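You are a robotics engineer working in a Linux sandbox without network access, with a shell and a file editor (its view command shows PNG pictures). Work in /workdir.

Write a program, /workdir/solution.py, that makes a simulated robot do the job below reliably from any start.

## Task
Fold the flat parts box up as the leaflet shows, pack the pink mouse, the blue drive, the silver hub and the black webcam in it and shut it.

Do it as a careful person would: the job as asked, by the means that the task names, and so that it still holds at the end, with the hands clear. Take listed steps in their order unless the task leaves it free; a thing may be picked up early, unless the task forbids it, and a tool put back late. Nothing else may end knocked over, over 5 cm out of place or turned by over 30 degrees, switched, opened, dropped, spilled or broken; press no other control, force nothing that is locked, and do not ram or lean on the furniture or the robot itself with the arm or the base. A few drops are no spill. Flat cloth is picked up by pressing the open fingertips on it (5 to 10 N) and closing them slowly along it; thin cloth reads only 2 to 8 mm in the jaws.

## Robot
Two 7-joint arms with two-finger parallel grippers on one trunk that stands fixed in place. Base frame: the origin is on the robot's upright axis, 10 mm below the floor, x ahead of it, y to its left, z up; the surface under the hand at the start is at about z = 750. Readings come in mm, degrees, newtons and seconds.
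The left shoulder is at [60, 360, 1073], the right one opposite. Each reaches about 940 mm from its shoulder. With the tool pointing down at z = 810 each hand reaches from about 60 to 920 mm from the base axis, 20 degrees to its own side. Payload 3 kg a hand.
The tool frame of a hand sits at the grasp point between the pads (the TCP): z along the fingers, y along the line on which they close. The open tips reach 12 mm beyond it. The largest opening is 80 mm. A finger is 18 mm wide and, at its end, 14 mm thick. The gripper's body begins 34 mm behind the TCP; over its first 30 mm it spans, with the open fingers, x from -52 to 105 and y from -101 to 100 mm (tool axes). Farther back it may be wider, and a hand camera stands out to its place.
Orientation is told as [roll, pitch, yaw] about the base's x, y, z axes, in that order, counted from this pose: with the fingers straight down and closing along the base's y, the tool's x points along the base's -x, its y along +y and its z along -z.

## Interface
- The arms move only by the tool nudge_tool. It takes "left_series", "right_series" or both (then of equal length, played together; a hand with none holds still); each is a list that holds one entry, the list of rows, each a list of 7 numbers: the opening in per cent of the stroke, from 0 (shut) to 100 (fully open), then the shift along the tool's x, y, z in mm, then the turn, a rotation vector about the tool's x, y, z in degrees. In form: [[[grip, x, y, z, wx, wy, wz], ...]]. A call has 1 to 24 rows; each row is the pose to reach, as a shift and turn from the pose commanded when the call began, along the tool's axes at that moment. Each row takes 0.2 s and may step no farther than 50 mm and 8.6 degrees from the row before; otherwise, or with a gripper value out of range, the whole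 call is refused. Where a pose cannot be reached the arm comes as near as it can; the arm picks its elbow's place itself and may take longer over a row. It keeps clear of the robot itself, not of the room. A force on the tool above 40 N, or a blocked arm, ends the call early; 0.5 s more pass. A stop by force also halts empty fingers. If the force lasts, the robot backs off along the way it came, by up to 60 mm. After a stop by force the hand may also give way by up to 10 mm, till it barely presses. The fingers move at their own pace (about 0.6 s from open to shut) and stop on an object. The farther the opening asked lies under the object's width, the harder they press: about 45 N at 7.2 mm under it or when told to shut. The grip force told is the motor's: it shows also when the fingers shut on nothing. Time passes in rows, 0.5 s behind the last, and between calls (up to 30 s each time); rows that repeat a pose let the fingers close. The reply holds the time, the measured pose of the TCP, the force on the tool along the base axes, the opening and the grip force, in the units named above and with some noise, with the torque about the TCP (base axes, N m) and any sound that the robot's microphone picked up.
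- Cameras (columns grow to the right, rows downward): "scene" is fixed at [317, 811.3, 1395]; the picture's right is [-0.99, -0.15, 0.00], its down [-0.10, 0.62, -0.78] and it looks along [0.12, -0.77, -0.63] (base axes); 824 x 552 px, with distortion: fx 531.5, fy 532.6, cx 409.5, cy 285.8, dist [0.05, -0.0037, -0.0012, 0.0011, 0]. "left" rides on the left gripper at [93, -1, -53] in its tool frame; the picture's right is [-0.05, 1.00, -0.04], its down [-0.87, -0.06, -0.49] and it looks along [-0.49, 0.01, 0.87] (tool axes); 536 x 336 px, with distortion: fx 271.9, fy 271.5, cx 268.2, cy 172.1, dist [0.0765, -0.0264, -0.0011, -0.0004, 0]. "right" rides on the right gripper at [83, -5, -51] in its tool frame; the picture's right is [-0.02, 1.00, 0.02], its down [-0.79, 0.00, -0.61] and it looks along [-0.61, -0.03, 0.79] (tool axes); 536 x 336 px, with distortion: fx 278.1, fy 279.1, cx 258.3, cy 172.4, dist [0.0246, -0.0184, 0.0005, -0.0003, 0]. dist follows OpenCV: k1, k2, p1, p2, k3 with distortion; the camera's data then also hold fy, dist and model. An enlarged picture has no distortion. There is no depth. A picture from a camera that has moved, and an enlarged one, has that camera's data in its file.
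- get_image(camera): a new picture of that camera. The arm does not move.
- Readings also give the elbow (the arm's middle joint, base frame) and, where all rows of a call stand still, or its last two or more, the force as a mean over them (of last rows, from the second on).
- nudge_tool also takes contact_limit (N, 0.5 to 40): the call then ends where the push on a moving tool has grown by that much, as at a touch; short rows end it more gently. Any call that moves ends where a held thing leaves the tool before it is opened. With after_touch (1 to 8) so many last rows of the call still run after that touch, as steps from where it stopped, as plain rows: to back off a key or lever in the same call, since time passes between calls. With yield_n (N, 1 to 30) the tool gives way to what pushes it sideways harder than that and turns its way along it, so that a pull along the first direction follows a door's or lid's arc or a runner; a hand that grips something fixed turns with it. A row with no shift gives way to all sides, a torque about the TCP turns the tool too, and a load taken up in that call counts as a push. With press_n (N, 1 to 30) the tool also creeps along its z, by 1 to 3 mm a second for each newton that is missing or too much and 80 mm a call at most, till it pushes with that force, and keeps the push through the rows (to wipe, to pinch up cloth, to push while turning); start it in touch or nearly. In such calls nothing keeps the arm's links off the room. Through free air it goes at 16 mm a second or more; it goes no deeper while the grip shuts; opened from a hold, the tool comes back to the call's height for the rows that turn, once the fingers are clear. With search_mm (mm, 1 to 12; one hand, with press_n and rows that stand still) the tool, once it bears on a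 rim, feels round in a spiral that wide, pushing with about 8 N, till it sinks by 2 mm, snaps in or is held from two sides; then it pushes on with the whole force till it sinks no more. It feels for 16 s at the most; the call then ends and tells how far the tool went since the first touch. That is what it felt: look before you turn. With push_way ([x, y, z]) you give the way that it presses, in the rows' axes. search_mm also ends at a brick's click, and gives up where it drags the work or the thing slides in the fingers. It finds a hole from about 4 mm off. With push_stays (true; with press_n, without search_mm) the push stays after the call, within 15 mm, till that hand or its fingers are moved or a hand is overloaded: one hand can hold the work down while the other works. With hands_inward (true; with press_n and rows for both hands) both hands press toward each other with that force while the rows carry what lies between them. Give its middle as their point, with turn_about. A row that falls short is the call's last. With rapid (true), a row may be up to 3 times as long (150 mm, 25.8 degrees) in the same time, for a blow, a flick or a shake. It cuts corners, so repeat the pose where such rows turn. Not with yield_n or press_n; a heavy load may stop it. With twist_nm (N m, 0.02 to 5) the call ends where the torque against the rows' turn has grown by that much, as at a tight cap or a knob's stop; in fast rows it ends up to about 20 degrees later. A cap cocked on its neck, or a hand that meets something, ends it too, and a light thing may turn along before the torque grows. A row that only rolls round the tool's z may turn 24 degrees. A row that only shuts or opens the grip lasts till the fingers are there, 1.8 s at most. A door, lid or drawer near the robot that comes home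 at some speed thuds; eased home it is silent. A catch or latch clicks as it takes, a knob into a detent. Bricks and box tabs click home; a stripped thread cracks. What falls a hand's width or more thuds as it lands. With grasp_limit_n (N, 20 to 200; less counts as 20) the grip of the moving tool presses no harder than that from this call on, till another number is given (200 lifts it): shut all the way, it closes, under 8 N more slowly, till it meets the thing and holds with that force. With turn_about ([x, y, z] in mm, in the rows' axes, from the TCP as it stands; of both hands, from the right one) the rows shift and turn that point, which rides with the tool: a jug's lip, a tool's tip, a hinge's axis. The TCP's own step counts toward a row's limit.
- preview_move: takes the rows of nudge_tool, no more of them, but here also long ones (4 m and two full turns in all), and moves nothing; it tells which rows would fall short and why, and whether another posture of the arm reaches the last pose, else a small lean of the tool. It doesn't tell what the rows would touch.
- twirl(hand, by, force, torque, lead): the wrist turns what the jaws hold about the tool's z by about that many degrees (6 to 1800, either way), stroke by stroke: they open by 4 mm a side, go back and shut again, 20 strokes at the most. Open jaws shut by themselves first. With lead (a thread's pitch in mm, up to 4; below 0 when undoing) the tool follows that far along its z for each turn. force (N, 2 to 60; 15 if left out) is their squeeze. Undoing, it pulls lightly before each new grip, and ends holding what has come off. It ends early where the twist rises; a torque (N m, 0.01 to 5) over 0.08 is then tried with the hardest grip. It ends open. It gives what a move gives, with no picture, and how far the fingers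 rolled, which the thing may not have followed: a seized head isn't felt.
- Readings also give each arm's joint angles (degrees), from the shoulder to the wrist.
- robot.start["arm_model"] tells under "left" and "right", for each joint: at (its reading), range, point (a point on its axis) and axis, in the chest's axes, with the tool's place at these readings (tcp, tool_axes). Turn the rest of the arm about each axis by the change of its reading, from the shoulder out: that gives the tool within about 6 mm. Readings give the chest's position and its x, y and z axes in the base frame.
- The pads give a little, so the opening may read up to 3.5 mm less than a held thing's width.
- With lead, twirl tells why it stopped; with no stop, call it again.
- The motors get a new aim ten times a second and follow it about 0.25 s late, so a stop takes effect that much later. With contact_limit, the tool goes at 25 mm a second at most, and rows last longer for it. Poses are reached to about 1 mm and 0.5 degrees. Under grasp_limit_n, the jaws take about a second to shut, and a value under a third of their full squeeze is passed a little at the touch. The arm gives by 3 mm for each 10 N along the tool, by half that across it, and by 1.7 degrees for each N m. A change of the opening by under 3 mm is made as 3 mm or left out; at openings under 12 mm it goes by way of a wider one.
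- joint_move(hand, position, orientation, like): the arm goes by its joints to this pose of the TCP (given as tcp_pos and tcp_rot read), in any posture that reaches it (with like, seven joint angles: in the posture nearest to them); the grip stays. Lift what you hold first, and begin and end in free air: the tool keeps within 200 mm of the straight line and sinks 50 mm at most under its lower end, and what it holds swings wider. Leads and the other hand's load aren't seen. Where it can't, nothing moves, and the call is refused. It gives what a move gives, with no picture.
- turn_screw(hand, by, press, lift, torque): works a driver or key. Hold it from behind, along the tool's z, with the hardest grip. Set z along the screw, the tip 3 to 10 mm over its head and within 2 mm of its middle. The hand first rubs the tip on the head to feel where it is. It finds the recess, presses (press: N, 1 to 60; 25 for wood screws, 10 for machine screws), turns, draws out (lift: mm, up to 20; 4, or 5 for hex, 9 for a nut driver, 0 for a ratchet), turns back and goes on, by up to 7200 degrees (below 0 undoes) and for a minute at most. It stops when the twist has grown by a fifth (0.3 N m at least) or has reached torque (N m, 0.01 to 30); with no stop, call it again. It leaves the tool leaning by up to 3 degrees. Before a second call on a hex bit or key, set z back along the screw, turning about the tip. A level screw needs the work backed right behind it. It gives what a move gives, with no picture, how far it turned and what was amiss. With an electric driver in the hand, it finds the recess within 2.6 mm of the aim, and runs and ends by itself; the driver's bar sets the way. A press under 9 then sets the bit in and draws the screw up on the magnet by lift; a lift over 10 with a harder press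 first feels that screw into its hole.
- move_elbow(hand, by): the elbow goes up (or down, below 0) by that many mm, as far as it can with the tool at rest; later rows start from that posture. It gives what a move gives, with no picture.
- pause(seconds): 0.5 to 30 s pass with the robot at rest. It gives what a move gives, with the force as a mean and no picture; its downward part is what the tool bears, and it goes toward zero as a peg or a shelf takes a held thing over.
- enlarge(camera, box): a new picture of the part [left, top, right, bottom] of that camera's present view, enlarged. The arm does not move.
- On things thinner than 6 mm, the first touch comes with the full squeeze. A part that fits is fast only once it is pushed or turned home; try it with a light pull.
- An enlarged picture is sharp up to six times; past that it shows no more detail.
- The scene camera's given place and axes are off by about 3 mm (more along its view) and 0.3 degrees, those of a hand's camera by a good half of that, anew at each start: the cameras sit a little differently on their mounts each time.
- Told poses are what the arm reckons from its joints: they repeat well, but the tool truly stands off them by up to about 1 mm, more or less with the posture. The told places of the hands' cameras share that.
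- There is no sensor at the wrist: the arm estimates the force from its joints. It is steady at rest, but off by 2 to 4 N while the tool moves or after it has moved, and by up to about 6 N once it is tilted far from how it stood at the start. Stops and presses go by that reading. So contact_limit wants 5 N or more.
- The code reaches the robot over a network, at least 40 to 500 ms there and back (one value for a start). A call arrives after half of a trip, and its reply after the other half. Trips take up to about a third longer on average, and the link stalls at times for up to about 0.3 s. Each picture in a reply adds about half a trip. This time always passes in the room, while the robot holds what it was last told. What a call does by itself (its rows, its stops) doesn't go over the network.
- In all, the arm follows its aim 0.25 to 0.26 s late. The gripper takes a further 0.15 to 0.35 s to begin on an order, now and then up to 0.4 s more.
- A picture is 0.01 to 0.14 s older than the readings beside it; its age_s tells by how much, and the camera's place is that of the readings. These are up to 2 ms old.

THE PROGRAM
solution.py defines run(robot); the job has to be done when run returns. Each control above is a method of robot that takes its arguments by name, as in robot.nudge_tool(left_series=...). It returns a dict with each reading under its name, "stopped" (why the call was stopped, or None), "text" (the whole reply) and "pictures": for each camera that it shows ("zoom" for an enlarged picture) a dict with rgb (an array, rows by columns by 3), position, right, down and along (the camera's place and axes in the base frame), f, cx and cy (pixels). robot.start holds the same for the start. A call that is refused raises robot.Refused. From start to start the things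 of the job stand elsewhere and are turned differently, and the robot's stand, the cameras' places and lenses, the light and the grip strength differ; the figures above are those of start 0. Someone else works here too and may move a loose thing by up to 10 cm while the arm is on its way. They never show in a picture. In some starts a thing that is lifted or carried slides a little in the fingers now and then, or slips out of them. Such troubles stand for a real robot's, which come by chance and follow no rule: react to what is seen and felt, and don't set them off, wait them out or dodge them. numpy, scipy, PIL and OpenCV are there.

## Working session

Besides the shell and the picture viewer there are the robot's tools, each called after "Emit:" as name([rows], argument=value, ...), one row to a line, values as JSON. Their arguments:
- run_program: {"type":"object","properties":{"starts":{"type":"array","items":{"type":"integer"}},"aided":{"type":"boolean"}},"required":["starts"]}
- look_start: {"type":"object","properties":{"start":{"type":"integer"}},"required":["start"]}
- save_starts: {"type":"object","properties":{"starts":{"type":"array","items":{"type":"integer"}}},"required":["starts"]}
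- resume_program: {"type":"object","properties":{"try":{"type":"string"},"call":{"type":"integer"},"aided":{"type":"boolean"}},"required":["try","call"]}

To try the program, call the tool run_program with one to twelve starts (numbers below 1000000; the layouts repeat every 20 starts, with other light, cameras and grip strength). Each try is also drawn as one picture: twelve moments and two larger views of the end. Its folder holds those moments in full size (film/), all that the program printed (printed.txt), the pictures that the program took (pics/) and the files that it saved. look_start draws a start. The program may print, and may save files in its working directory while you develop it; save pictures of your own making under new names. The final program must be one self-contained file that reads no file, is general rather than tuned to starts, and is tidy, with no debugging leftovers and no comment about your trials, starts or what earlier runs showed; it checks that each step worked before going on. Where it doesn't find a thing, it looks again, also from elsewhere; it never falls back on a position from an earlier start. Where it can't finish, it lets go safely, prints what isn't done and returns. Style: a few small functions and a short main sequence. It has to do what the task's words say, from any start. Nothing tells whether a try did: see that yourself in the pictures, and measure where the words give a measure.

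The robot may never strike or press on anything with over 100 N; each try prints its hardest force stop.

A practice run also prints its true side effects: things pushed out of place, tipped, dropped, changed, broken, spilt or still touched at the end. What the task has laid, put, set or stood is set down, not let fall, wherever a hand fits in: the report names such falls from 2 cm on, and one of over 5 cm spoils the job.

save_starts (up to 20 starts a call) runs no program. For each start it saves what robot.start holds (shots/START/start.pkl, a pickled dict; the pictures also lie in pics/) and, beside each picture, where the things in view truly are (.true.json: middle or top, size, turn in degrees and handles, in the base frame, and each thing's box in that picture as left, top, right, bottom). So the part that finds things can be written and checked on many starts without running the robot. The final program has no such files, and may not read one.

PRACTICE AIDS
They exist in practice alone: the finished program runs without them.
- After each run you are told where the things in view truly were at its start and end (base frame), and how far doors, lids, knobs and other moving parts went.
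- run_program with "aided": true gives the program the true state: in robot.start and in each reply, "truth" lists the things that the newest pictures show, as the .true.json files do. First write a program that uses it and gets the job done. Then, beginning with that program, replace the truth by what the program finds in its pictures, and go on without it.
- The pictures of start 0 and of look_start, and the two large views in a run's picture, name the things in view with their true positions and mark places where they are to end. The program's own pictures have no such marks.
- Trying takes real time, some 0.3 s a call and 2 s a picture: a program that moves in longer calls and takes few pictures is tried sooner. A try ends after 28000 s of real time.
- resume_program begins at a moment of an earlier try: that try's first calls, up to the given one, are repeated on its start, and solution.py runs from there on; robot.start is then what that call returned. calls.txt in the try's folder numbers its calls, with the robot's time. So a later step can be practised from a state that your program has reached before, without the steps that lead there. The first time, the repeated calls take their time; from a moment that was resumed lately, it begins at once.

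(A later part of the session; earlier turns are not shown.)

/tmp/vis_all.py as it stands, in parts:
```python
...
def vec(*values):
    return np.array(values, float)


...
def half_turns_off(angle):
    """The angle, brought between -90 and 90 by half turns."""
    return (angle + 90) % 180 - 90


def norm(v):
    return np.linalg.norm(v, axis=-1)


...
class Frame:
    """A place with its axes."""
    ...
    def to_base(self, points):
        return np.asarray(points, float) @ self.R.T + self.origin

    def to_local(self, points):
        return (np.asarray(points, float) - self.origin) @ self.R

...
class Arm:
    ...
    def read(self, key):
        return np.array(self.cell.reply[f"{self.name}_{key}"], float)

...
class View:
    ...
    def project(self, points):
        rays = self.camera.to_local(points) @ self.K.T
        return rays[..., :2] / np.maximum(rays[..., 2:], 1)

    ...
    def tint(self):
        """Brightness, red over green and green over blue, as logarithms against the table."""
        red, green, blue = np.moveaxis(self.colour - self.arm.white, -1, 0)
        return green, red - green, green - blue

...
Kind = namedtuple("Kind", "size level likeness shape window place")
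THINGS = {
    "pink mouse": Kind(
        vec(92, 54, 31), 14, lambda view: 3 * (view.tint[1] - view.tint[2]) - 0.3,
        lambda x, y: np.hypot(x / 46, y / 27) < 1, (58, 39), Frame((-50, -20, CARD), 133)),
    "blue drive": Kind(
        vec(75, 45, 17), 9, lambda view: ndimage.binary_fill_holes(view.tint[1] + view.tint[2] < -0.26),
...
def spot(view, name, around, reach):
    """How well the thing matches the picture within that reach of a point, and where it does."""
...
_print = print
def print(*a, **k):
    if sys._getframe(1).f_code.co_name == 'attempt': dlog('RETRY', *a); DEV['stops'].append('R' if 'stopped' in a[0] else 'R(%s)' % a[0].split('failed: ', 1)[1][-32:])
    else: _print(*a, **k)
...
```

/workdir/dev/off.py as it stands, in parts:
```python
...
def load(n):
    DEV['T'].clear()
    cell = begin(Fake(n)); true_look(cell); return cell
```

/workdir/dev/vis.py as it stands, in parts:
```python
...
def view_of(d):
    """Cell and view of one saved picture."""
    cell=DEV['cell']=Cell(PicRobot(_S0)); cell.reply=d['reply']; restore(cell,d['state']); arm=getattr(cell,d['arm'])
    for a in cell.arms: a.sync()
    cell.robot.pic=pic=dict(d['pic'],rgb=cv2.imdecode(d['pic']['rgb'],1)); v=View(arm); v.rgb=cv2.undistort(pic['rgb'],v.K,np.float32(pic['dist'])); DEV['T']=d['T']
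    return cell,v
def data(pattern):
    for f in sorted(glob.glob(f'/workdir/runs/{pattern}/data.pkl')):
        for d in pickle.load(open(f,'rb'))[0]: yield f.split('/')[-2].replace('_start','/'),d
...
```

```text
truly, at the start (base frame, mm): flat parts box middle [458.0, 160.0, 745.0], turned -8.0 degrees; pink mouse middle [379.0, -285.0, 759.0], turned -151.0 degrees; flat parts box inside top [459.0, 162.0, 746.0], turned -8.0 degrees; blue drive middle [465.0, -179.0, 752.0], turned 73.0 degrees; silver hub middle [340.0, -162.0, 752.0], turned 83.0 degrees; black webcam middle [654.0, -156.0, 756.0], turned 142.0 degrees; flat parts box front wall middle [444.0, 57.0, 745.0], turned to -0.0 degrees (shut 90.0, open 0.0); flat parts box wall top middle [440.0, 31.0, 745.0], turned to -0.0 degrees (shut 90.0, open 0.0); flat parts box inner wall middle [437.0, 6.0, 745.0], turned to 0.0 degrees (shut 90.0, open 0.0); flat parts box left front ear middle [321.0, 72.0, 745.0], turned to -0.0 degrees (shut 90.0, open 0.0); flat parts box left side middle [335.0, 178.0, 745.0], turned to 0.0 degrees (shut 90.0, open 0.0); flat parts box right front ear middle [566.0, 37.0, 745.0], turned to -0.0 degrees (shut 90.0, open 0.0); flat parts box right side middle [581.0, 143.0, 745.0], turned to 0.0 degrees (shut 90.0, open 0.0); flat parts box back wall middle [473.0, 264.0, 745.0], turned to -0.0 degrees (shut 90.0, open 0.0); flat parts box left back ear middle [350.0, 280.0, 745.0], turned to 0.0 degrees (shut 90.0, open 0.0); flat parts box right back ear middle [596.0, 246.0, 745.0], turned to 0.0 degrees (shut 90.0, open 0.0)
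truly, at the end (base frame, mm): flat parts box inside top [444.0, 313.0, 746.0], turned -2.0 degrees; flat parts box back wall middle [447.0, 394.0, 768.0], turned to 87.3 degrees (shut 90.0, open 0.0); flat parts box left back ear middle [370.0, 392.0, 767.0], turned to 89.4 degrees (shut 90.0, open 0.0); flat parts box lid middle [444.0, 319.0, 787.0], turned to 95.1 degrees (shut 90.0, open 0.0); flat parts box left lid wing middle [347.0, 320.0, 769.0], turned to 90.3 degrees (shut 90.0, open 0.0); flat parts box left side middle [342.0, 315.0, 768.0], turned to 90.2 degrees (shut 90.0, open 0.0); flat parts box right lid wing middle [541.0, 313.0, 769.0], turned to 90.5 degrees (shut 90.0, open 0.0); flat parts box right side middle [545.0, 308.0, 768.0], turned to 90.2 degrees (shut 90.0, open 0.0); flat parts box wall top middle [441.0, 233.0, 790.0], turned to 85.8 degrees (shut 90.0, open 0.0); flat parts box lid flap middle [441.0, 241.0, 765.0], turned to 84.5 degrees (shut 90.0, open 0.0); flat parts box inner wall middle [441.0, 237.0, 768.0], turned to 93.3 degrees (shut 90.0, open 0.0); flat parts box front wall middle [441.0, 230.0, 768.0], turned to 89.4 degrees (shut 90.0, open 0.0)
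truly, parts that move: flat parts box front wall turns from 90 (shut) to 0 (open) degrees: -0 at the start, -0.3 to 90.7 on the way, 89.4 at the end; flat parts box wall top turns from 90 (shut) to 0 (open) degrees: -0 at the start, -0 to 98.2 on the way, 85.8 at the end; flat parts box inner wall turns from 90 (shut) to 0 (open) degrees: 0 at the start, 0 to 110.4 on the way, 93.3 at the end; flat parts box left front ear turns from 90 (shut) to 0 (open) degrees: -0 at the start, -63.7 to 167.3 on the way, 89.6 at the end; flat parts box left side turns from 90 (shut) to 0 (open) degrees: 0 at the start, 0 to 157.4 on the way, 90.2 at the end; flat parts box right front ear turns from 90 (shut) to 0 (open) degrees: -0 at the start, -75.7 to 137.2 on the way, 89.6 at the end; flat parts box right side turns from 90 (shut) to 0 (open) degrees: 0 at the start, 0 to 161.7 on the way, 90.2 at the end; flat parts box back wall turns from 90 (shut) to 0 (open) degrees: -0 at the start, -1.4 to 90.6 on the way, 87.3 at the end
@143 flatten_side ls lbe=-32 lfe=-32 ls=92 rs=90 e2,1,1 #166 flatten_s 47 N  R 
@662 shut bw=87 f=84 lbe=89 l=95 e1,shut87+91/1.00 
@722 end

start 117: the program ran to its end; ended at 1203 s after 694 calls; force stops 0; side effects: none; picture: runs/123_start117/film.png
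truly, at the start (base frame, mm): flat parts box middle [518.0, 16.0, 740.0], turned -23.0 degrees; pink mouse middle [631.0, -185.0, 754.0], turned 101.0 degrees; flat parts box inside top [519.0, 18.0, 742.0], turned -23.0 degrees; blue drive middle [373.0, -176.0, 747.0], turned -147.0 degrees; silver hub middle [588.0, -366.0, 747.0], turned -155.0 degrees; black webcam middle [405.0, -311.0, 752.0], turned -49.0 degrees; flat parts box back wall middle [559.0, 113.0, 740.0], turned to -0.0 degrees (shut 90.0, open 0.0); flat parts box left back ear middle [444.0, 160.0, 740.0], turned to 0.0 degrees (shut 90.0, open 0.0); flat parts box left side middle [404.0, 64.0, 740.0], turned to 0.0 degrees (shut 90.0, open 0.0); flat parts box lid middle [597.0, 204.0, 740.0], turned to 0.0 degrees (shut 90.0, open 0.0); flat parts box right back ear middle [673.0, 64.0, 740.0], turned to 0.0 degrees (shut 90.0, open 0.0); flat parts box left lid wing middle [493.0, 251.0, 740.0], turned to 0.0 degrees (shut 90.0, open 0.0); flat parts box right side middle [633.0, -32.0, 740.0], turned to 0.0 degrees (shut 90.0, open 0.0); flat parts box front wall middle [478.0, -80.0, 740.0], turned to -0.0 degrees (shut 90.0, open 0.0); flat parts box right lid wing middle [703.0, 162.0, 740.0], turned to 0.0 degrees (shut 90.0, open 0.0); flat parts box left front ear middle [363.0, -34.0, 740.0], turned to -0.0 degrees (shut 90.0, open 0.0)
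truly, at the end (base frame, mm): flat parts box inside top [527.0, 155.0, 742.0], turned -12.0 degrees; flat parts box left back ear middle [469.0, 246.0, 763.0], turned to 89.4 degrees (shut 90.0, open 0.0); flat parts box back wall middle [544.0, 234.0, 763.0], turned to 87.3 degrees (shut 90.0, open 0.0); flat parts box left lid wing middle [433.0, 179.0, 765.0], turned to 89.3 degrees (shut 90.0, open 0.0); flat parts box left side middle [427.0, 175.0, 763.0], turned to 90.1 degrees (shut 90.0, open 0.0); flat parts box lid middle [528.0, 160.0, 782.0], turned to 95.1 degrees (shut 90.0, open 0.0)
truly, parts that move: flat parts box back wall turns from 90 (shut) to 0 (open) degrees: -0 at the start, -1.4 to 90.6 on the way, 87.3 at the end; flat parts box left back ear turns from 90 (shut) to 0 (open) degrees: 0 at the start, -69.1 to 137.4 on the way, 89.4 at the end; flat parts box left side turns from 90 (shut) to 0 (open) degrees: 0 at the start, 0 to 159.6 on the way, 90.1 at the end; flat parts box lid turns from 90 (shut) to 0 (open) degrees: 0 at the start, -2.2 to 95.1 on the way, 95.1 at the end; flat parts box right back ear turns from 90 (shut) to 0 (open) degrees: 0 at the start, -76.2 to 166.5 on the way, 89.4 at the end; flat parts box left lid wing turns from 90 (shut) to 0 (open) degrees: 0 at the start, 0 to 167.8 on the way, 89.3 at the end; flat parts box right side turns from 90 (shut) to 0 (open) degrees: 0 at the start, 0 to 161.8 on the way, 90 at the end; flat parts box front wall turns from 90 (shut) to 0 (open) degrees: -0 at the start, -0.3 to 90.7 on the way, 89.4 at the end
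@633 shut bw=87 f=84 l=95 e1,shut87+92/1.00 
@694 end

start 118: the program ran to its end; ended at 1147 s after 629 calls; force stops 0; side effects: none; picture: runs/123_start118/film.png
truly, at the start (base frame, mm): flat parts box middle [489.0, 289.0, 749.0], turned 3.0 degrees; pink mouse middle [360.0, 57.0, 763.0], turned -171.0 degrees; flat parts box inside top [489.0, 291.0, 750.0], turned 3.0 degrees; blue drive middle [541.0, 39.0, 755.0], turned -10.0 degrees; silver hub middle [467.0, -138.0, 756.0], turned 119.0 degrees; black webcam middle [627.0, 33.0, 760.0], turned -67.0 degrees; flat parts box right side middle [613.0, 296.0, 749.0], turned to 0.0 degrees (shut 90.0, open 0.0); flat parts box back wall middle [483.0, 394.0, 749.0], turned to -0.0 degrees (shut 90.0, open 0.0); flat parts box right back ear middle [607.0, 400.0, 749.0], turned to 0.0 degrees (shut 90.0, open 0.0); flat parts box inner wall middle [497.0, 134.0, 749.0], turned to 0.0 degrees (shut 90.0, open 0.0); flat parts box wall top middle [496.0, 159.0, 749.0], turned to -0.0 degrees (shut 90.0, open 0.0); flat parts box front wall middle [494.0, 185.0, 749.0], turned to -0.0 degrees (shut 90.0, open 0.0); flat parts box right front ear middle [618.0, 189.0, 749.0], turned to -0.0 degrees (shut 90.0, open 0.0); flat parts box lid middle [478.0, 492.0, 749.0], turned to 0.0 degrees (shut 90.0, open 0.0); flat parts box right lid wing middle [592.0, 501.0, 749.0], turned to 0.0 degrees (shut 90.0, open 0.0); flat parts box left side middle [365.0, 283.0, 749.0], turned to 0.0 degrees (shut 90.0, open 0.0)
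truly, at the end (base frame, mm): flat parts box middle [466.0, 267.0, 749.0], turned -2.0 degrees; pink mouse middle [413.0, 251.0, 766.0], turned -139.0 degrees; flat parts box inside top [466.0, 269.0, 750.0], turned -2.0 degrees; blue drive middle [446.0, 316.0, 758.0], turned -2.0 degrees; silver hub middle [523.0, 289.0, 759.0], turned 114.0 degrees; flat parts box wall top middle [463.0, 189.0, 794.0], turned to 85.1 degrees (shut 90.0, open 0.0); flat parts box inner wall middle [463.0, 192.0, 772.0], turned to 94.0 degrees (shut 90.0, open 0.0); flat parts box front wall middle [462.0, 185.0, 771.0], turned to 89.4 degrees (shut 90.0, open 0.0); flat parts box right side middle [567.0, 263.0, 771.0], turned to 90.3 degrees (shut 90.0, open 0.0); flat parts box left side middle [365.0, 271.0, 771.0], turned to 90.2 degrees (shut 90.0, open 0.0); flat parts box right back ear middle [545.0, 343.0, 771.0], turned to 88.0 degrees (shut 90.0, open 0.0); flat parts box left back ear middle [393.0, 350.0, 771.0], turned to 86.2 degrees (shut 90.0, open 0.0); flat parts box back wall middle [470.0, 371.0, 752.0], turned to 9.0 degrees (shut 90.0, open 0.0); flat parts box lid flap middle [478.0, 552.0, 794.0], turned to 55.4 degrees (shut 90.0, open 0.0); flat parts box lid middle [474.0, 469.0, 767.0], turned to -0.8 degrees (shut 90.0, open 0.0); flat parts box left lid wing middle [378.0, 473.0, 784.0], turned to 90.5 degrees (shut 90.0, open 0.0)
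truly, parts that move: flat parts box right side turns from 90 (shut) to 0 (open) degrees: 0 at the start, 0 to 162 on the way, 90.3 at the end; flat parts box back wall turns from 90 (shut) to 0 (open) degrees: -0 at the start, -1.4 to 81.1 on the way, 9 at the end; flat parts box right back ear turns from 90 (shut) to 0 (open) degrees: 0 at the start, -74.2 to 166.4 on the way, 88 at the end; flat parts box inner wall turns from 90 (shut) to 0 (open) degrees: 0 at the start, 0 to 110.6 on the way, 94 at the end; flat parts box wall top turns from 90 (shut) to 0 (open) degrees: -0 at the start, -0 to 98.2 on the way, 85.1 at the end; flat parts box front wall turns from 90 (shut) to 0 (open) degrees: -0 at the start, -0 to 90.7 on the way, 89.4 at the end; flat parts box right front ear turns from 90 (shut) to 0 (open) degrees: -0 at the start, -74 to 137.7 on the way, 89.6 at the end; flat parts box lid turns from 90 (shut) to 0 (open) degrees: 0 at the start, -2.4 to 3.4 on the way, -0.8 at the end
@613 pack bw e1,pm(-5,2,-85),bd(-1,4,4),sh(-2,1,-0),1,pm(-2,2,-85),bd(-1,4,4),sh(-1,3,-0),1,pm(-2,2,-85),bd(-1,4,4),sh(-2,1,-0),1,pm(-5,2,-85),bd(-1,4,4),sh(-2,1,-0) R(no hand finds room) R(no hand finds room) R(no hand finds room) R(no hand finds room) FAIL no hand finds room
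@629 end
```

```bash
cd /workdir; cat runs/123_start101/summary.txt | cut -c1-200 | tail -12; dev/lg 123 101 655 678
```

```text
@373 place_box l e0 
@389 raise_back_w bw=28 e2,0,1 #401 raise_bac the held thing left the tool #403 raise_bac 48 N  R 
@424 bend_panel rw rw=40 e2,2 
@455 bend_panel lw lw=41 e2,1 
@486 bend_panel f bw=8 f=56 e1,1 
@517 fold_wing rw rw=87 e1,1rw+6 
@546 fold_wing lw lw=88 e2,3 
@575 pack pm epm(-2,-1,89),1,pm(-1,0,-89) 
@594 pack bd ebd(3,1,-1),2,pm(-1,0,-83),bd>7(-2,5,4) 
@612 pack sh esh(-1,1,-1),1,pm(-1,1,-83),bd(-1,5,1),sh(-5,2,-1) 
@630 pack bw ebw(1,1,2),1,pm(-1,1,-86),bd(-1,5,4),sh(-4,4,-1),bw>8(-4,6,1) 
@648 shut bw=58 f=18 l=28 rw=77 e1,1!,1,1!,1,1 #676 tuck_flap 42 N  R #714 tuck_flap 46 N  R #740 tuck_flap 43 N  R #762 tuck_flap 42 N  R FAIL the right arm stopped in row 7 (right hand): the force o
#655 descend r 0,-71,78 ln30 F1,-2,-2 g79.6:0N  box-1,+0,-0.7
#656 descend r 0,-71,54 ln30 F1,-0,2 g79.5:0N  box-1,+0,-0.7
#657 hold_down r 0,-70,53 ln30 F-1,-2,18 g79.5:0N  box-1,+0,-0.7
#658 reach l -0,328,110 ln22 F1,-1,0 g79.8:0N oF-2,-2,18 box-1,+0,-0.7
   way 0 of 2
#659 descend l 0,329,110 ln22 F1,-1,-0 g79.8:0N oF-1,-2,18 box-1,+0,-0.7
#660 descend l 0,329,110 ln22 F1,-1,-0 g79.8:0N oF-1,-2,18 box-1,+0,-0.7
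#661 descend l -0,329,36 ln22 F0,1,-0 g79.8:0N oF-1,-3,19 box-1,+0,-0.7
#662 descend l -0,328,11 ln22 F0,1,0 g79.8:0N oF-1,-2,18 box-1,+0,-0.7
#663 swing_lid l 0,177,153 ln22 F0,2,-1 g79.8:0N oF-1,-2,18 box-1,+0,-0.7 l=6
#664 swing_lid l -0,36,141 ln26 F0,-1,-0 g79.8:0N oF-1,-2,18 box-1,+0,-0.7 l=37
#665 swing_lid l -1,50,116 ln30 F2,-0,3 g79.8:0N oF-1,-2,18 box-1,+0,-0.7 bw=90 l=40
#666 swing_lid r -0,-116,62 ln30 F-0,-1,-2 g79.6:0N  box-1,+0,-0.7
#667 swing_lid l 2,58,70 ln42 F-0,9,20 g80.0:1N  box+1,-9,-0.7 lbe=90 l=42
#668 tuck_flap r -1,-51,166 ln30 F2,-1,-3 g79.6:0N oF-1,8,21 box+1,-9,-0.7 lbe=95 rbe=96 rw=83
#669 tuck_flap r -0,-61,106 ln30 F1,-1,-2 g79.6:0N oF0,7,19 box+1,-9,-0.7 rbe=98 rw=76
#670 tuck_flap l 2,57,70 ln40 F-4,9,23 g80.0:1N  box+1,-9,-0.7
#671 tuck_flap r -1,-62,101 ln30 F2,-0,-0 g79.6:0N oF-4,9,24 box+1,-9,-0.7 f=59
#672 tuck_flap l 2,58,71 ln39 F-4,11,28 g80.0:1N  box+1,-9,-0.7
#673 tuck_flap r -0,-63,96 ln30 F2,-1,-1 g79.6:0N oF-4,11,28 box+1,-9,-0.7 f=56
#674 tuck_flap l 3,58,72 ln37 F-4,12,32 g80.0:1N  box+1,-10,-0.7
#675 tuck_flap r -1,-65,91 ln30 F3,1,-0 g79.6:0N oF-4,12,33 box+1,-10,-0.7
#676 tuck_flap l 3,56,72 ln37 F-1,-0,1 g79.8:0N  box+2,-18,-0.7 f=58 lbe=91 rbe=92
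   !! stopped in row 1 (left hand): 42 N 
RETRY shut failed: the left arm stopped in row 1 (left hand): the force on the tool passed its limit at 42 N (the readings are from after th
#677 rise r 1,-65,246 ln30 F0,-0,-3 g79.6:0N  box+2,-21,-0.7 f=24 l=39 rs=89
#678 rise l 4,55,246 ln36 F0,0,0 g79.8:0N  box+1,-56,+0.3 bw=51 f=28 lbe=87 l=23 rbe=90
```

```bash
cd /workdir && dev/lg 123 117 645 668; grep -h "bend_panel f\|bend_panel lw" runs/123_*/summary.txt | cut -c1-100
```

```text
#645 descend l -0,328,110 ln22 F-1,0,1 g80.0:0N oF-4,-3,18 box-0,+1,+0.3
#646 descend l -0,328,110 ln22 F-1,0,1 g80.0:0N oF-4,-3,18 box-0,+1,+0.3
#647 descend l -0,328,35 ln22 F0,-0,0 g80.0:0N oF-4,-4,18 box-0,+1,+0.3
#648 descend l 0,329,10 ln22 F-1,0,0 g80.0:0N oF-4,-3,18 box-0,+1,+0.3
#649 swing_lid l -1,177,152 ln22 F-1,1,-1 g80.0:0N oF-4,-3,17 box-0,+1,+0.3 l=6
#650 swing_lid l -0,36,140 ln26 F-1,0,3 g80.0:0N oF-4,-3,18 box-0,+1,+0.3 l=37
#651 swing_lid l -0,50,115 ln30 F0,0,3 g80.0:0N oF-4,-3,18 box-0,+1,+0.3 bw=90 l=40
#652 swing_lid r -0,-115,63 ln30 F-1,0,2 g80.0:0N  box-0,+1,+0.3
#653 swing_lid l -0,54,62 ln40 F0,2,3 g80.0:0N  box-1,-9,-0.7 lbe=90 l=51 rbe=90
#654 tuck_flap r 1,-52,166 ln30 F-1,-2,1 g80.0:0N  box-1,-9,-0.7
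#655 tuck_flap r 1,-63,107 ln30 F-0,-5,5 g79.8:0N  bw=86 f=94 l=62
#656 tuck_flap l 1,54,62 ln38 F-1,3,4 g79.8:0N  
#657 tuck_flap r 0,-63,100 ln30 F-1,-3,5 g80.0:0N  f=99 l=63
#658 tuck_flap l 0,54,60 ln36 F2,3,2 g80.0:0N  l=66
#659 tuck_flap r 0,-65,96 ln30 F-1,-3,6 g80.0:0N  
#660 tuck_flap l -0,53,59 ln34 F-2,4,4 g80.0:0N  l=68
#661 tuck_flap r 0,-66,91 ln30 F-2,-4,4 g80.0:0N  
#662 tuck_flap l 0,52,58 ln32 F0,6,2 g80.0:0N  l=70
#663 tuck_flap r -0,-69,86 ln30 F-2,-4,3 g80.0:0N  
#664 tuck_flap l 0,51,56 ln30 F0,5,1 g80.0:0N  l=72
#665 tuck_flap r 1,-70,81 ln30 F-2,-5,4 g80.0:0N  
#666 tuck_flap l 0,51,56 ln28 F1,5,0 g80.0:0N  l=74
#667 tuck_flap r -0,-71,76 ln30 F-1,-6,2 g80.0:0N  f=97
#668 tuck_flap l 0,50,54 ln26 F-2,6,3 g80.0:0N oF-1,-7,2 l=77
@465 bend_panel lw lw=41 e2,2 
@496 bend_panel f bw=8 f=56 e2,2 
@455 bend_panel lw lw=41 e2,1 
@486 bend_panel f bw=8 f=56 e1,1 
@439 bend_panel lw lw=41 e3,1 
@469 bend_panel f bw=8 f=55 e3,1 
@451 bend_panel lw lw=41 e1,2 
@482 bend_panel f bw=8 f=55 e0,3 
@465 bend_panel lw lw=40 e2,2 
@496 bend_panel f bw=8 f=56 e2,3 
@438 bend_panel lw lw=41 e3,1 
@469 bend_panel f bw=8 f=56 e3,1 
@439 bend_panel lw lw=40 e1,2 
@470 bend_panel f bw=8 f=56 e0,1 
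@437 bend_panel lw lw=40 e2,2 
@468 bend_panel f bw=8 f=55 e1,3 
@465 bend_panel lw lw=41 e2,1 
@496 bend_panel f bw=8 f=56 e2,3 
@439 bend_panel lw lw=41 e2,2 
@470 bend_panel f bw=8 f=55 e1,0 
@438 bend_panel lw lw=40 e1,2 
@469 bend_panel f bw=8 f=55 e2,0 
```

```bash
cd /workdir && for d in runs/123_*; do echo -n "$d: "; grep -h "fold_wing" $d/summary.txt | cut -c1-40 | tr '\n' ' '; echo; done; dev/lg 123 101 521 546 | grep -v way
```

```text
runs/123_start100: @527 fold_wing rw rw=91 e1,3  @556 fold_wing lw lw=92 e1,2  
runs/123_start101: @517 fold_wing rw rw=87 e1,1rw+6  @546 fold_wing lw lw=88 e2,3  
runs/123_start102: @500 fold_wing rw rw=93 e1,1  @529 fold_wing lw lw=91 e1,2  
runs/123_start103: @513 fold_wing rw rw=91 e4,2  @542 fold_wing lw lw=90 e2,4  
runs/123_start104: @527 fold_wing rw rw=91 e3,2  @556 fold_wing lw lw=91 e1,4lw+9  
runs/123_start105: @500 fold_wing rw rw=90 e1,2  @529 fold_wing lw lw=92 e0,2  
runs/123_start107: @501 fold_wing rw rw=90 e2,2  @530 fold_wing lw lw=90 e1,2lw+9  
runs/123_start109: 
runs/123_start112: @499 fold_wing rw rw=90 e2,3rw+7  @529 fold_wing lw lw=93 e2,3  
runs/123_start114: @527 fold_wing rw rw=91 e2,1rw+5  @556 fold_wing lw lw=91 e0,2  
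runs/123_start117: @501 fold_wing rw rw=90 e1,1  @530 fold_wing lw lw=90 e3,3  
runs/123_start118: @500 fold_wing rw rw=91 e2,3  @529 fold_wing lw lw=90 e2,3  
#521 LOOK True {'rw': 41} 
#522 descend l 94,215,111 ln3 F0,0,2 g68.0:0N  
#523 descend l 94,215,111 ln3 F0,0,2 g68.0:0N  
#524 descend l 94,216,37 ln3 F-1,0,-0 g68.0:0N  
#525 descend l 95,215,11 ln3 F0,-0,1 g68.0:0N  TILT4
#526 fold_wing l 95,215,5 ln3 F-1,-0,4 g68.1:0N  TILT8 l=-0
#527 fold_wing l 95,215,5 ln2 F-3,-1,14 g68.3:2N  TILT8
#528 fold_wing l 92,215,4 ln2 F-1,-0,14 g62.4:1N  TILT8 rw=42
#529 fold_wing l 90,215,5 ln3 F2,1,14 g57.3:0N  TILT8 rw=50
#530 fold_wing l 87,215,6 ln7 F-0,-3,16 g50.0:2N  TILT8 rw=68
#531 fold_wing l 83,215,8 ln11 F0,-1,17 g43.3:2N  TILT8 rw=86
#532 fold_wing l 80,215,10 ln15 F2,-1,16 g38.3:1N  TILT8 rw=100
#533 fold_wing l 77,215,11 ln20 F0,-0,17 g31.9:3N  TILT8 rw=116
#534 fold_wing l 73,216,12 ln24 F0,-2,17 g24.9:1N  TILT8 rw=134
#535 fold_wing l 70,216,12 ln26 F3,1,16 g18.4:0N  box+1,+1,-0.3 TILT8 rw=147
#536 fold_wing l 68,216,11 ln27 F4,1,15 g13.2:0N  box+1,+1,-0.3 TILT8 rw=156
#537 fold_wing l 66,215,10 ln27 F4,0,16 g7.9:0N  box+1,+1,-0.3 TILT8 rw=163
#538 fold_wing l 71,215,13 ln26 F-0,1,14 g21.9:0N  TILT8 rw=139
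#539 fold_wing l 77,215,16 ln26 F-3,0,14 g38.0:0N  TILT8 rw=106
#540 fold_wing l 83,215,19 ln25 F-4,1,12 g53.4:0N  TILT8 rw=87
#541 fold_wing l 84,215,34 ln26 F-1,0,0 g53.6:0N  TILT3
#542 rise l 84,215,110 ln26 F-1,2,0 g53.6:0N  
#543 reach l 97,182,231 ln0 F-0,1,0 g53.6:0N  
#545 views_ove l 98,183,110 ln0 F1,-1,-0 g79.6:0N  
#546 LOOK True {'rw': 93} 
```

```bash
cd /workdir && for d in runs/123_*; do echo "$d: $(grep -h "fold_wing.* [rl]w=1[67]" $d/log.txt | grep "g[0-9]\.\|g10" | cut -d' ' -f4- | sed 's/TILT.//' | tr '\n' '|')"; done
```

```text
runs/123_start100: 64,217,9 ln26 F2,-1,15 g5.2:0N  box-0,+2,-0.4  rw=167|-60,216,9 ln26 F-2,-0,15 g6.2:0N  box+2,+2,-0.3  lw=166|
runs/123_start101: 66,215,10 ln27 F4,0,16 g7.9:0N  box+1,+1,-0.3  rw=163|-61,215,10 ln26 F-4,1,15 g7.2:0N  box+3,+1,-0.5  lw=165|
runs/123_start102: 68,215,10 ln26 F-0,-0,15 g10.8:0N   rw=160|66,215,9 ln27 F0,-2,16 g5.7:0N   rw=167|-62,215,10 ln26 F-12,1,20 g10.0:0N  box+3,+1,-0.2  lw=162|
runs/123_start103: 64,215,9 ln26 F-3,1,14 g5.8:0N   rw=166|-62,215,10 ln26 F-10,-1,16 g10.1:0N  box+3,-0,+0.4  lw=161|
runs/123_start104: 64,216,10 ln27 F6,1,15 g6.2:0N   rw=165|-60,215,9 ln26 F-5,-1,14 g5.8:0N  box+4,+0,+0.5  lw=167|
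runs/123_start105: 64,215,9 ln26 F4,-1,15 g5.3:0N   rw=167|-59,214,9 ln26 F-3,-1,15 g5.1:0N  box+2,-0,+0.0  lw=168|
runs/123_start107: 64,216,9 ln26 F1,-1,16 g5.6:0N  box+2,+0,-0.1  rw=166|-60,215,9 ln26 F-6,2,13 g5.6:0N  box+4,+1,-0.0  lw=166|
runs/123_start109: 
runs/123_start112: 64,217,9 ln26 F6,-0,14 g6.5:0N   rw=166|-61,216,9 ln26 F-3,0,17 g5.8:0N  box+2,+2,+0.5  lw=167|
runs/123_start114: 64,216,10 ln26 F5,-1,14 g6.6:0N   rw=165|-63,216,9 ln26 F-4,1,14 g5.1:0N   lw=166|
runs/123_start117: 64,215,9 ln27 F4,-0,15 g6.1:0N   rw=166|-59,215,9 ln25 F-4,-2,12 g4.6:0N  box+3,+2,-0.4  lw=168|
runs/123_start118: 65,216,10 ln27 F7,-0,18 g9.9:0N  box-2,+1,-0.5  rw=161|-61,216,9 ln26 F-3,1,15 g6.4:0N  box+1,+2,-0.4  lw=165|
```

```bash
cd /workdir && dev/lg 123 105 566 573; dev/lg 123 105 630 646; grep -n "" runs/123_start105/calls.txt | sed -n '633,637p' | cut -c1-300
```

```text
#566 descend r -42,-390,29 ln0 F1,1,1 g75.7:0N  box+2,-1,+0.3
#567 descend r -42,-390,4 ln0 F1,0,2 g75.7:0N  box+2,-1,+0.3
#568 grip_thin r -42,-390,4 ln0 F1,1,2 g49.5:23N  box+2,-1,+0.3
#569 carry_in r -42,-373,67 ln0 F1,1,2 g33.9:0N  box+2,-1,+0.3
   !! stopped in row 4 (right hand): the held thing left the tool
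#570 grip_thin r -42,-373,67 ln0 F0,1,2 g0.0:18N  box+2,-1,+0.3
#571 let_go r -42,-373,67 ln0 F1,1,2 g31.9:0N  box+2,-1,+0.3
#572 rise r -42,-373,110 ln0 F-0,0,0 g31.9:0N  box+2,-1,+0.3
#573 reach r 0,-40,230 ln0 F-1,1,1 g31.9:0N  box+2,-1,+0.3
#630 descend r 129,-407,111 ln0 F-0,-1,2 g51.9:0N  
#631 descend r 130,-407,29 ln0 F0,-1,1 g51.9:0N  
#632 descend r 129,-407,4 ln0 F-0,0,2 g51.9:0N  
#633 grip_thin r 129,-407,4 ln0 F0,0,2 g30.8:23N  
#634 carry_in r 123,-369,66 ln0 F2,0,1 g0.0:18N  
   !! stopped in row 5 (right hand): the held thing left the tool
#635 grip_thin r 123,-369,66 ln0 F2,0,1 g0.0:18N  
#636 let_go r 123,-369,66 ln0 F2,0,1 g31.9:0N  
#637 rise r 122,-369,110 ln0 F-0,-1,1 g31.9:0N  
#638 reach r 1,-41,229 ln0 F-1,0,0 g31.9:0N  
   way 0 of 6
#640 views_ove r -0,-40,110 ln0 F0,2,2 g80.1:0N  
#641 LOOK True {} 
RETRY pack: silver hub failed: the silver hub is not in the fingers
#642 reach r 123,-368,230 ln0 F-1,0,1 g80.1:0N  
   way 1 of 48
#644 views_ove r 124,-370,111 ln0 F1,2,2 g51.9:0N  
#646 reach r -98,-375,330 ln0 F1,1,2 g51.9:0N  
633:633 1153.2 s nudge_tool
634:634 1154.7 s nudge_tool
635:635 1155.7 s nudge_tool
636:636 1157.2 s nudge_tool
637:637 1158.4 s nudge_tool
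```

View /workdir/runs/123_start105/film.png

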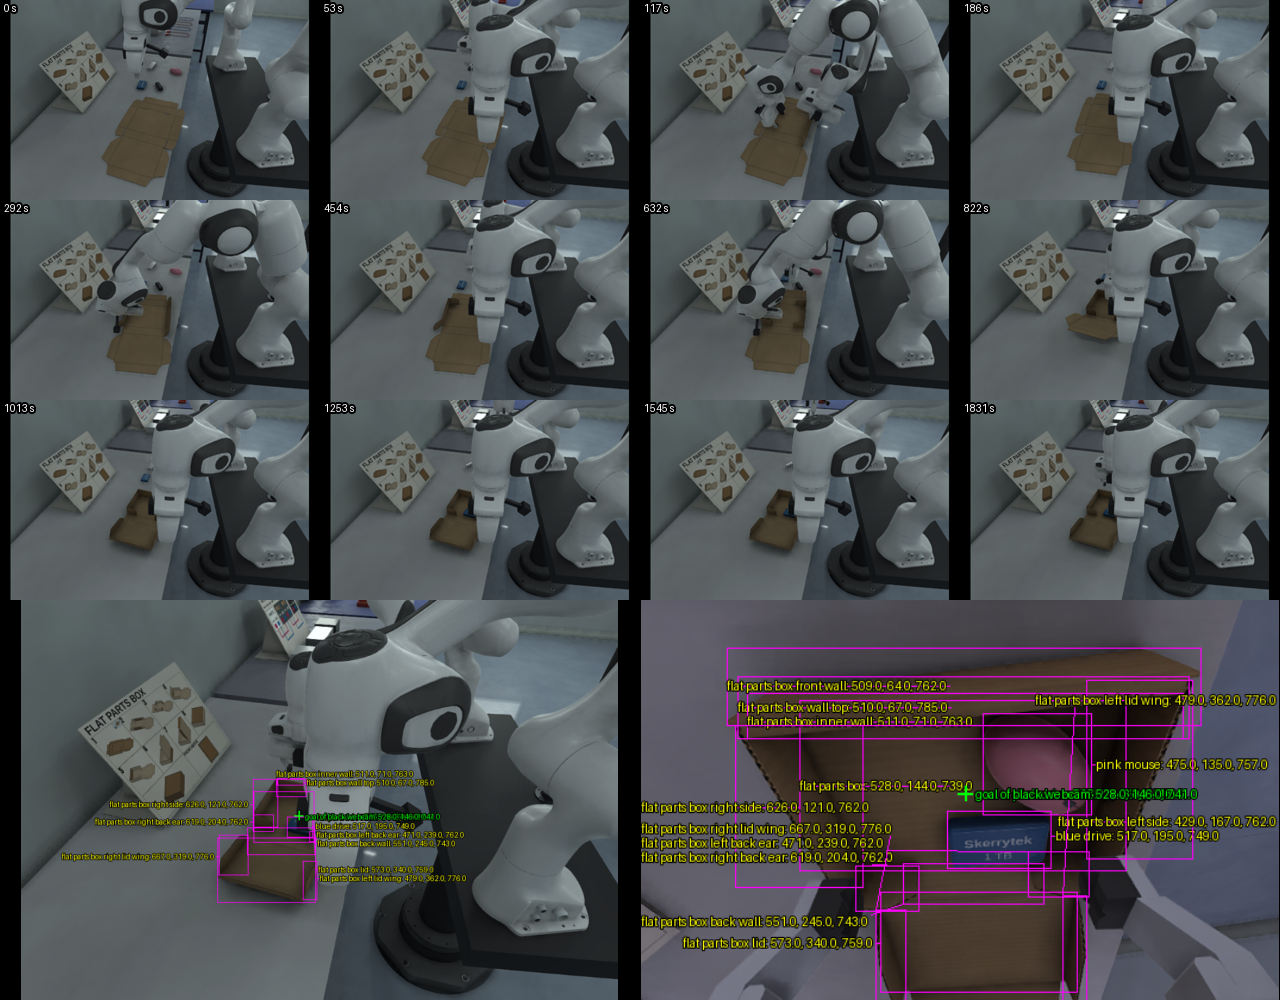

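```bash
cd /workdir && cat dev/vis.py | head -40; python3 - <<'E'
import pickle,cv2,numpy as np
D,S=pickle.load(open('/workdir/runs/123_start105/data.pkl','rb'))
ims=[]
for d in D:
    if d['n'] in (626,628,643,645):
        ims.append(cv2.imdecode(d['pic']['rgb'],1)[...,::-1]); print(d['n'],d['T'].get('silver hub'))
cv2.imwrite('/tmp/a.png',np.vstack([np.hstack(ims[:2]),np.hstack(ims[2:4])]))
E
```

```text
import pickle, glob, time, sys, json
src=''.join(open(f).read() for f in sorted(glob.glob('/workdir/src/*.py')))+open('/workdir/dev/hooks.py').read()
open('/tmp/vis_all.py','w').write(src); exec(compile(src,'/tmp/vis_all.py','exec'))
View.__init__=_view_init
class PicRobot:
    def __init__(s,start): s.start=start
    def get_image(s,camera): return {'pictures':{camera:s.pic}}
def start_of(n): return pickle.load(open(f'/workdir/shots/{n%20}/start.pkl','rb'))
_S0=start_of(0)
def view_of(d):
    """Cell and view of one saved picture."""
    cell=DEV['cell']=Cell(PicRobot(_S0)); cell.reply=d['reply']; restore(cell,d['state']); arm=getattr(cell,d['arm'])
    for a in cell.arms: a.sync()
    cell.robot.pic=pic=dict(d['pic'],rgb=cv2.imdecode(d['pic']['rgb'],1)); v=View(arm); v.rgb=cv2.undistort(pic['rgb'],v.K,np.float32(pic['dist'])); DEV['T']=d['T']
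    return cell,v
def data(pattern):
    for f in sorted(glob.glob(f'/workdir/runs/{pattern}/data.pkl')):
        for d in pickle.load(open(f,'rb'))[0]: yield f.split('/')[-2].replace('_start','/'),d
def show(items,cols=3,name='m',scale=1):
    ims=[]
    for v,pts,*txt in items:
        im=np.clip(v.rgb[...,::-1]*1.4,0,255).astype(np.uint8).copy(); im[v.seen==0]//=2
        for u in v.project(pts):
            if np.abs(u).max()<2000: cv2.circle(im,tuple(np.int32(np.round(u))),1,(0,0,255),-1)
        if txt: cv2.putText(im,txt[0],(4,22),0,.7,(255,0,0),2)
        ims.append(cv2.resize(im,None,fx=scale,fy=scale,interpolation=cv2.INTER_AREA))
    while len(ims)%cols: ims.append(ims[0]*0)
    cv2.imwrite(f'/workdir/pics/{name}.png',np.vstack([np.hstack(ims[i:i+cols]) for i in range(0,len(ims),cols)]))
626 {'name': 'silver hub', 'centre': [564.0, -283.0, 747.0], 'size': [92.0, 31.0, 17.0], 'yaw': -108.0, 'tilt': 0, 'foot_top_z': [738.0, 755.0]}
628 {'name': 'silver hub', 'centre': [564.0, -283.0, 747.0], 'size': [92.0, 31.0, 17.0], 'yaw': -108.0, 'tilt': 0, 'foot_top_z': [738.0, 755.0]}
643 {'name': 'silver hub', 'centre': [572.0, -286.0, 753.0], 'size': [92.0, 31.0, 17.0], 'yaw': -129.0, 'tilt': 90, 'foot_top_z': [738.0, 769.0]}
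645 {'name': 'silver hub', 'centre': [572.0, -286.0, 753.0], 'size': [92.0, 31.0, 17.0], 'yaw': -129.0, 'tilt': 90, 'foot_top_z': [738.0, 769.0]}
```

View /tmp/a.png

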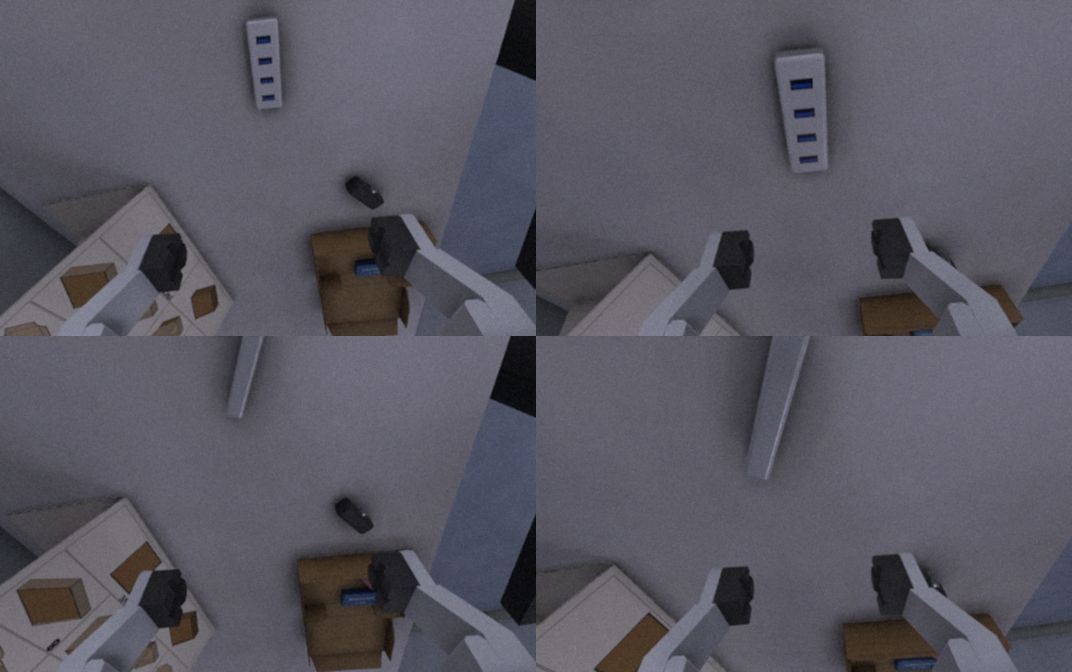

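```bash
cd /workdir && export OMP_NUM_THREADS=1 && cat > /tmp/h.py <<'E'
exec(open('/workdir/dev/vis.py').read())
ims=[]
for tag,d in data('123_start105'):
    if d['n'] in (628,643,645,647,650,652):
        c,v=view_of(d); L=ndimage.white_tophat(cv2.GaussianBlur(v.tint[0],(0,0),2),71)
        ims.append(np.uint8(np.clip(L*4,0,1)*(v.card<0)*255)); _print(d['n'],d['tag'][0])
while len(ims)<6: ims.append(ims[0]*0)
cv2.imwrite('/tmp/a.png',cv2.resize(np.vstack([np.hstack(ims[:3]),np.hstack(ims[3:6])]),None,fx=.7,fy=.7))
E
python3 /tmp/h.py
```

```text
628 views_over
643 views_over
645 views_over
647 lookouts
650 lookouts
```

View /tmp/a.png

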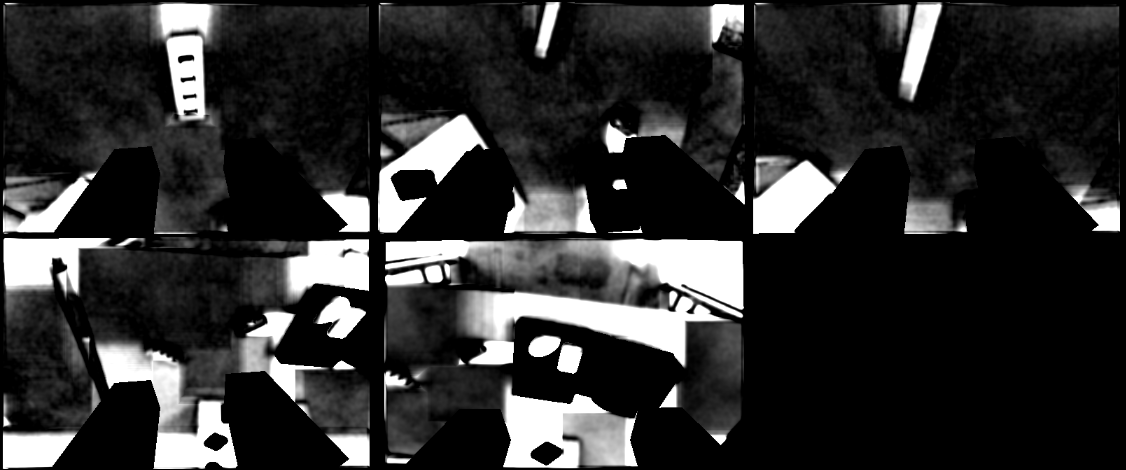

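```bash
cd /workdir && export OMP_NUM_THREADS=1 && cat > /tmp/h.py <<'E'
exec(open('/workdir/dev/vis.py').read())
def pale(view):
    size = int(50 * view.K[0, 0] / (view.camera.origin[2] - view.arm.cell.box.origin[2]))
    grey = (np.abs(view.tint[1] + view.tint[2]) < 0.17) & (view.tint[1] - view.tint[2] < 0.12)
    return 5 * ndimage.white_tophat(cv2.GaussianBlur(view.tint[0], (0, 0), 1.5), size) * grey
THINGS['plain']=Kind(vec(88,30,18),22,pale,lambda x,y:(x<46)&(y<13),(56,26),None)
def job(a):
    tag,d=a; c,v=view_of(d); t=d['T'].get('silver hub')
    if not t or 'silver hub' not in d['fresh']: return
    p=vec(*t['centre'][:2],c.box.origin[2]); s,f=spot(v,'plain',p,30); e=f.to_local(t['centre'])[:2]
    reach=420 if d['tag'][0]=='lookouts' else 120
    px=np.int32(v.project(Frame(p,t['yaw']).to_base(vec(*product((-55,55),(-25,25),(0,31))))))
    cv2.fillConvexPoly(v.seen,cv2.convexHull(px),0); del v.card
    s2,f2=spot(v,'plain',p if reach==120 else vec(580,0,p[2]),reach)
    return tag,d['n'],d['tag'][0],t['tilt'],norm(c.box.to_local(p))<120,s,e,half_turns_off(t['yaw']-f.yaw),s2
A=[(t,d) for t,d in data('123_start1*') if (d['tag'][0]=='lookouts' and d['n']<700 and d['n']>30) or (d['tag'][1] or '').startswith('pack sh') and d['n']<665]
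import multiprocessing as mp
R=[r for r in mp.get_context('fork').Pool(2).map(job,A) if r]
for key in sorted({(r[2],r[3],r[4]) for r in R}):
    _print(key,' '.join('%.2f(%.0f,%.0f,%.0f)/%.2f'%(r[5],*r[6],r[7],r[8]) for r in R if (r[2],r[3],r[4])==key)[:900])
E
timeout 550 python3 /tmp/h.py
```

```text
('look', 0, np.False_) 0.01(42,-0,-16)/0.01 0.01(42,-0,-16)/0.01 0.01(42,-0,-59)/0.01 0.01(42,-0,-59)/0.01
('look', 0, np.True_) 0.84(-0,-2,-1)/0.54 0.86(0,0,-1)/0.71 0.86(-1,-2,-1)/0.56 0.87(1,-3,1)/0.55 0.87(3,-3,1)/0.57 0.85(2,-1,-1)/0.72 0.84(-1,-2,-1)/0.48 0.88(-1,-2,0)/0.63 0.86(-2,-4,0)/0.49 0.83(2,-1,0)/0.68 0.84(3,-3,0)/0.44 0.86(0,0,0)/0.36 0.91(2,1,0)/0.56 0.86(1,-3,1)/0.68 0.85(0,-4,1)/0.33 0.83(1,-2,0)/0.56 0.83(3,-5,0)/0.42 0.84(0,0,-0)/0.61 0.83(1,-3,-0)/0.47
('look', 90, np.False_) 0.01(42,-0,6)/0.01 0.01(42,-0,6)/0.01
('lookouts', 0, np.False_) 0.81(-1,-11,0)/0.71
('lookouts', 90, np.False_) 0.65(2,-3,-3)/0.80 0.59(-10,6,-39)/0.80 0.93(2,1,0)/0.84 0.01(42,-0,6)/0.79 0.45(9,-12,-27)/0.68 0.65(1,-4,-3)/0.86 0.60(12,-4,84)/0.72 0.93(2,1,0)/0.84 0.01(42,-0,6)/0.79 0.44(2,-6,-6)/0.65 0.64(1,-4,-3)/0.86 0.58(-10,8,-39)/0.76 0.93(2,1,0)/0.85 0.01(42,-0,6)/0.79 0.44(9,-12,-27)/0.72
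('views_over', 0, np.False_) 0.71(2,-1,-1)/0.73 0.59(13,-1,-1)/0.80 0.64(-28,-0,-1)/0.64 0.64(-35,1,-4)/0.83 0.75(-2,1,-1)/0.67 0.74(30,1,2)/0.76 0.79(3,1,-1)/0.70 0.69(16,1,2)/0.76 0.71(-1,1,-1)/0.56 0.73(27,1,-1)/0.62 0.68(20,-1,-1)/0.63 0.33(40,15,-46)/0.83 0.70(-0,2,-2)/0.76 0.65(3,3,-2)/0.76 0.68(20,0,-8)/0.60 0.63(30,-1,-8)/0.73 0.74(9,0,-3)/0.59 0.32(39,-10,-42)/0.60 0.78(-4,1,-1)/0.87 0.69(-8,-1,5)/0.85 0.68(18,-0,-6)/0.52 0.68(25,-2,-3)/0.66 0.32(-26,26,8)/0.81 0.36(-24,-20,-19)/0.77 0.68(-20,-0,2)/0.65 0.62(-30,-1,5)/0.78 0.67(-30,-1,2)/0.72 0.34(-12,31,47)/0.68 0.75(12,1,-2)/0.74 0.29(-31,9,31)/0.62 0.81(3,1,-1)/0.67 0.81(3,1,-1)/0.68
('views_over', 90, np.False_) 0.77(-9,-2,0)/0.60 0.83(-3,0,-3)/0.76 0.77(16,-0,0)/0.75 0.76(27,0,3)/0.77
```

```bash
cd /workdir && export OMP_NUM_THREADS=1 && python3 - <<'E'
s=open('/tmp/h.py').read()
i,j=s.index('def pale'),s.index("THINGS['plain']")
s=s[:i]+'''def pale(view):
    bright, reddish, yellowish = view.tint
    grey = (np.hypot(reddish, yellowish) < 0.14) * (bright > -0.6) * np.float32(view.seen)
    spread = 9 * view.K[0, 0] / (view.camera.origin[2] - view.arm.cell.box.origin[2])
    around, weight = (ndimage.gaussian_filter(part, spread) for part in (bright * grey, grey + 1e-3))
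    return grey * (12 * (bright - around / weight) + ndimage.binary_fill_holes(view.card > 0))
'''+s[j:]
s=s.replace("(x<46)&(y<13),(56,26)","(x<46)&(y<13),(56,26)")
s=s.replace("[:900]","[:620]")
open('/tmp/h.py','w').write(s)
E
timeout 550 python3 /tmp/h.py
```

```text
('look', 0, np.False_) 0.01(42,-0,-16)/0.01 0.01(42,-0,-16)/0.01 0.01(42,-0,-59)/0.01 0.01(42,-0,-59)/0.01
('look', 0, np.True_) 0.81(-0,-2,2)/0.70 0.83(-1,-2,2)/0.78 0.82(-1,-2,2)/0.59 0.83(1,-3,1)/0.75 0.81(1,-4,1)/0.61 0.81(2,-2,2)/0.76 0.81(2,-2,2)/0.52 0.80(-2,-4,0)/0.71 0.78(-2,-5,3)/0.59 0.83(1,-3,0)/0.73 0.82(3,-3,0)/0.75 0.84(0,0,0)/0.78 0.86(0,0,0)/0.44 0.83(1,-3,1)/0.74 0.82(0,-4,1)/0.59 0.81(3,-3,0)/0.73 0.81(3,-5,0)/0.70 0.82(-1,-2,-0)/0.69 0.83(1,-3,-0)/0.66
('look', 90, np.False_) 0.01(42,-0,6)/0.01 0.01(42,-0,6)/0.01
('lookouts', 0, np.False_) 0.70(-0,-6,0)/0.77
('lookouts', 90, np.False_) 0.75(1,-2,-3)/0.82 0.63(-21,-0,3)/0.84 0.85(2,1,0)/0.75 0.01(42,-0,6)/0.80 0.76(1,-2,-3)/0.77 0.71(-0,-3,-3)/0.83 0.64(-23,-1,9)/0.73 0.85(0,0,0)/0.77 0.01(42,-0,6)/0.82 0.78(3,-0,-3)/0.80 0.71(-2,-1,-3)/0.82 0.65(-23,-0,0)/0.72 0.85(2,1,0)/0.68 0.01(42,-0,6)/0.81 0.74(3,-1,-6)/0.81
('views_over', 0, np.False_) 0.63(11,-2,-1)/0.63 0.57(20,-2,-1)/0.74 0.63(-28,-0,-1)/0.66 0.55(-31,-1,-1)/0.66 0.65(9,-1,-1)/0.72 0.59(18,-1,-1)/0.61 0.64(9,-1,-1)/0.71 0.61(20,-1,2)/0.64 0.79(3,-0,-1)/0.59 0.78(3,-0,-1)/0.58 0.68(-2,-1,-1)/0.66 0.68(-2,-1,-1)/0.67 0.70(2,0,-2)/0.68 0.68(-1,2,1)/0.70 0.72(0,0,-2)/0.68 0.74(0,0,-2)/0.69 0.70(4,0,-0)/0.69 0.73(4,0,-0)/0.64 0.62(-10,-1,-1)/0.50 0.61(-25,-1,2)/0.61 0.74(3,-1,0)/0.58 0.77(4,-1,0)/0.57 0.69(6,0,-1)/0.65 0.63(15,-1,-1)/0.74 0.71(-2,-0,-1)/0.66 0.68(-6,-1,2)/0.67 0.66(0,-2,-1)/0.64 0.56(-24,-2,2)/0.71 0.64(13,1,1)/0.63 0.60(22,1,1)/0.71 0.77(2,-1,-1)/0.57 0.82(4,-0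,-1)/0.58
('views_over', 90, np.False_) 0.73(-4,-1,0)/0.46 0.77(-4,-1,-3)/0.45 0.81(0,0,0)/0.51 0.74(1,-2,0)/0.51
```

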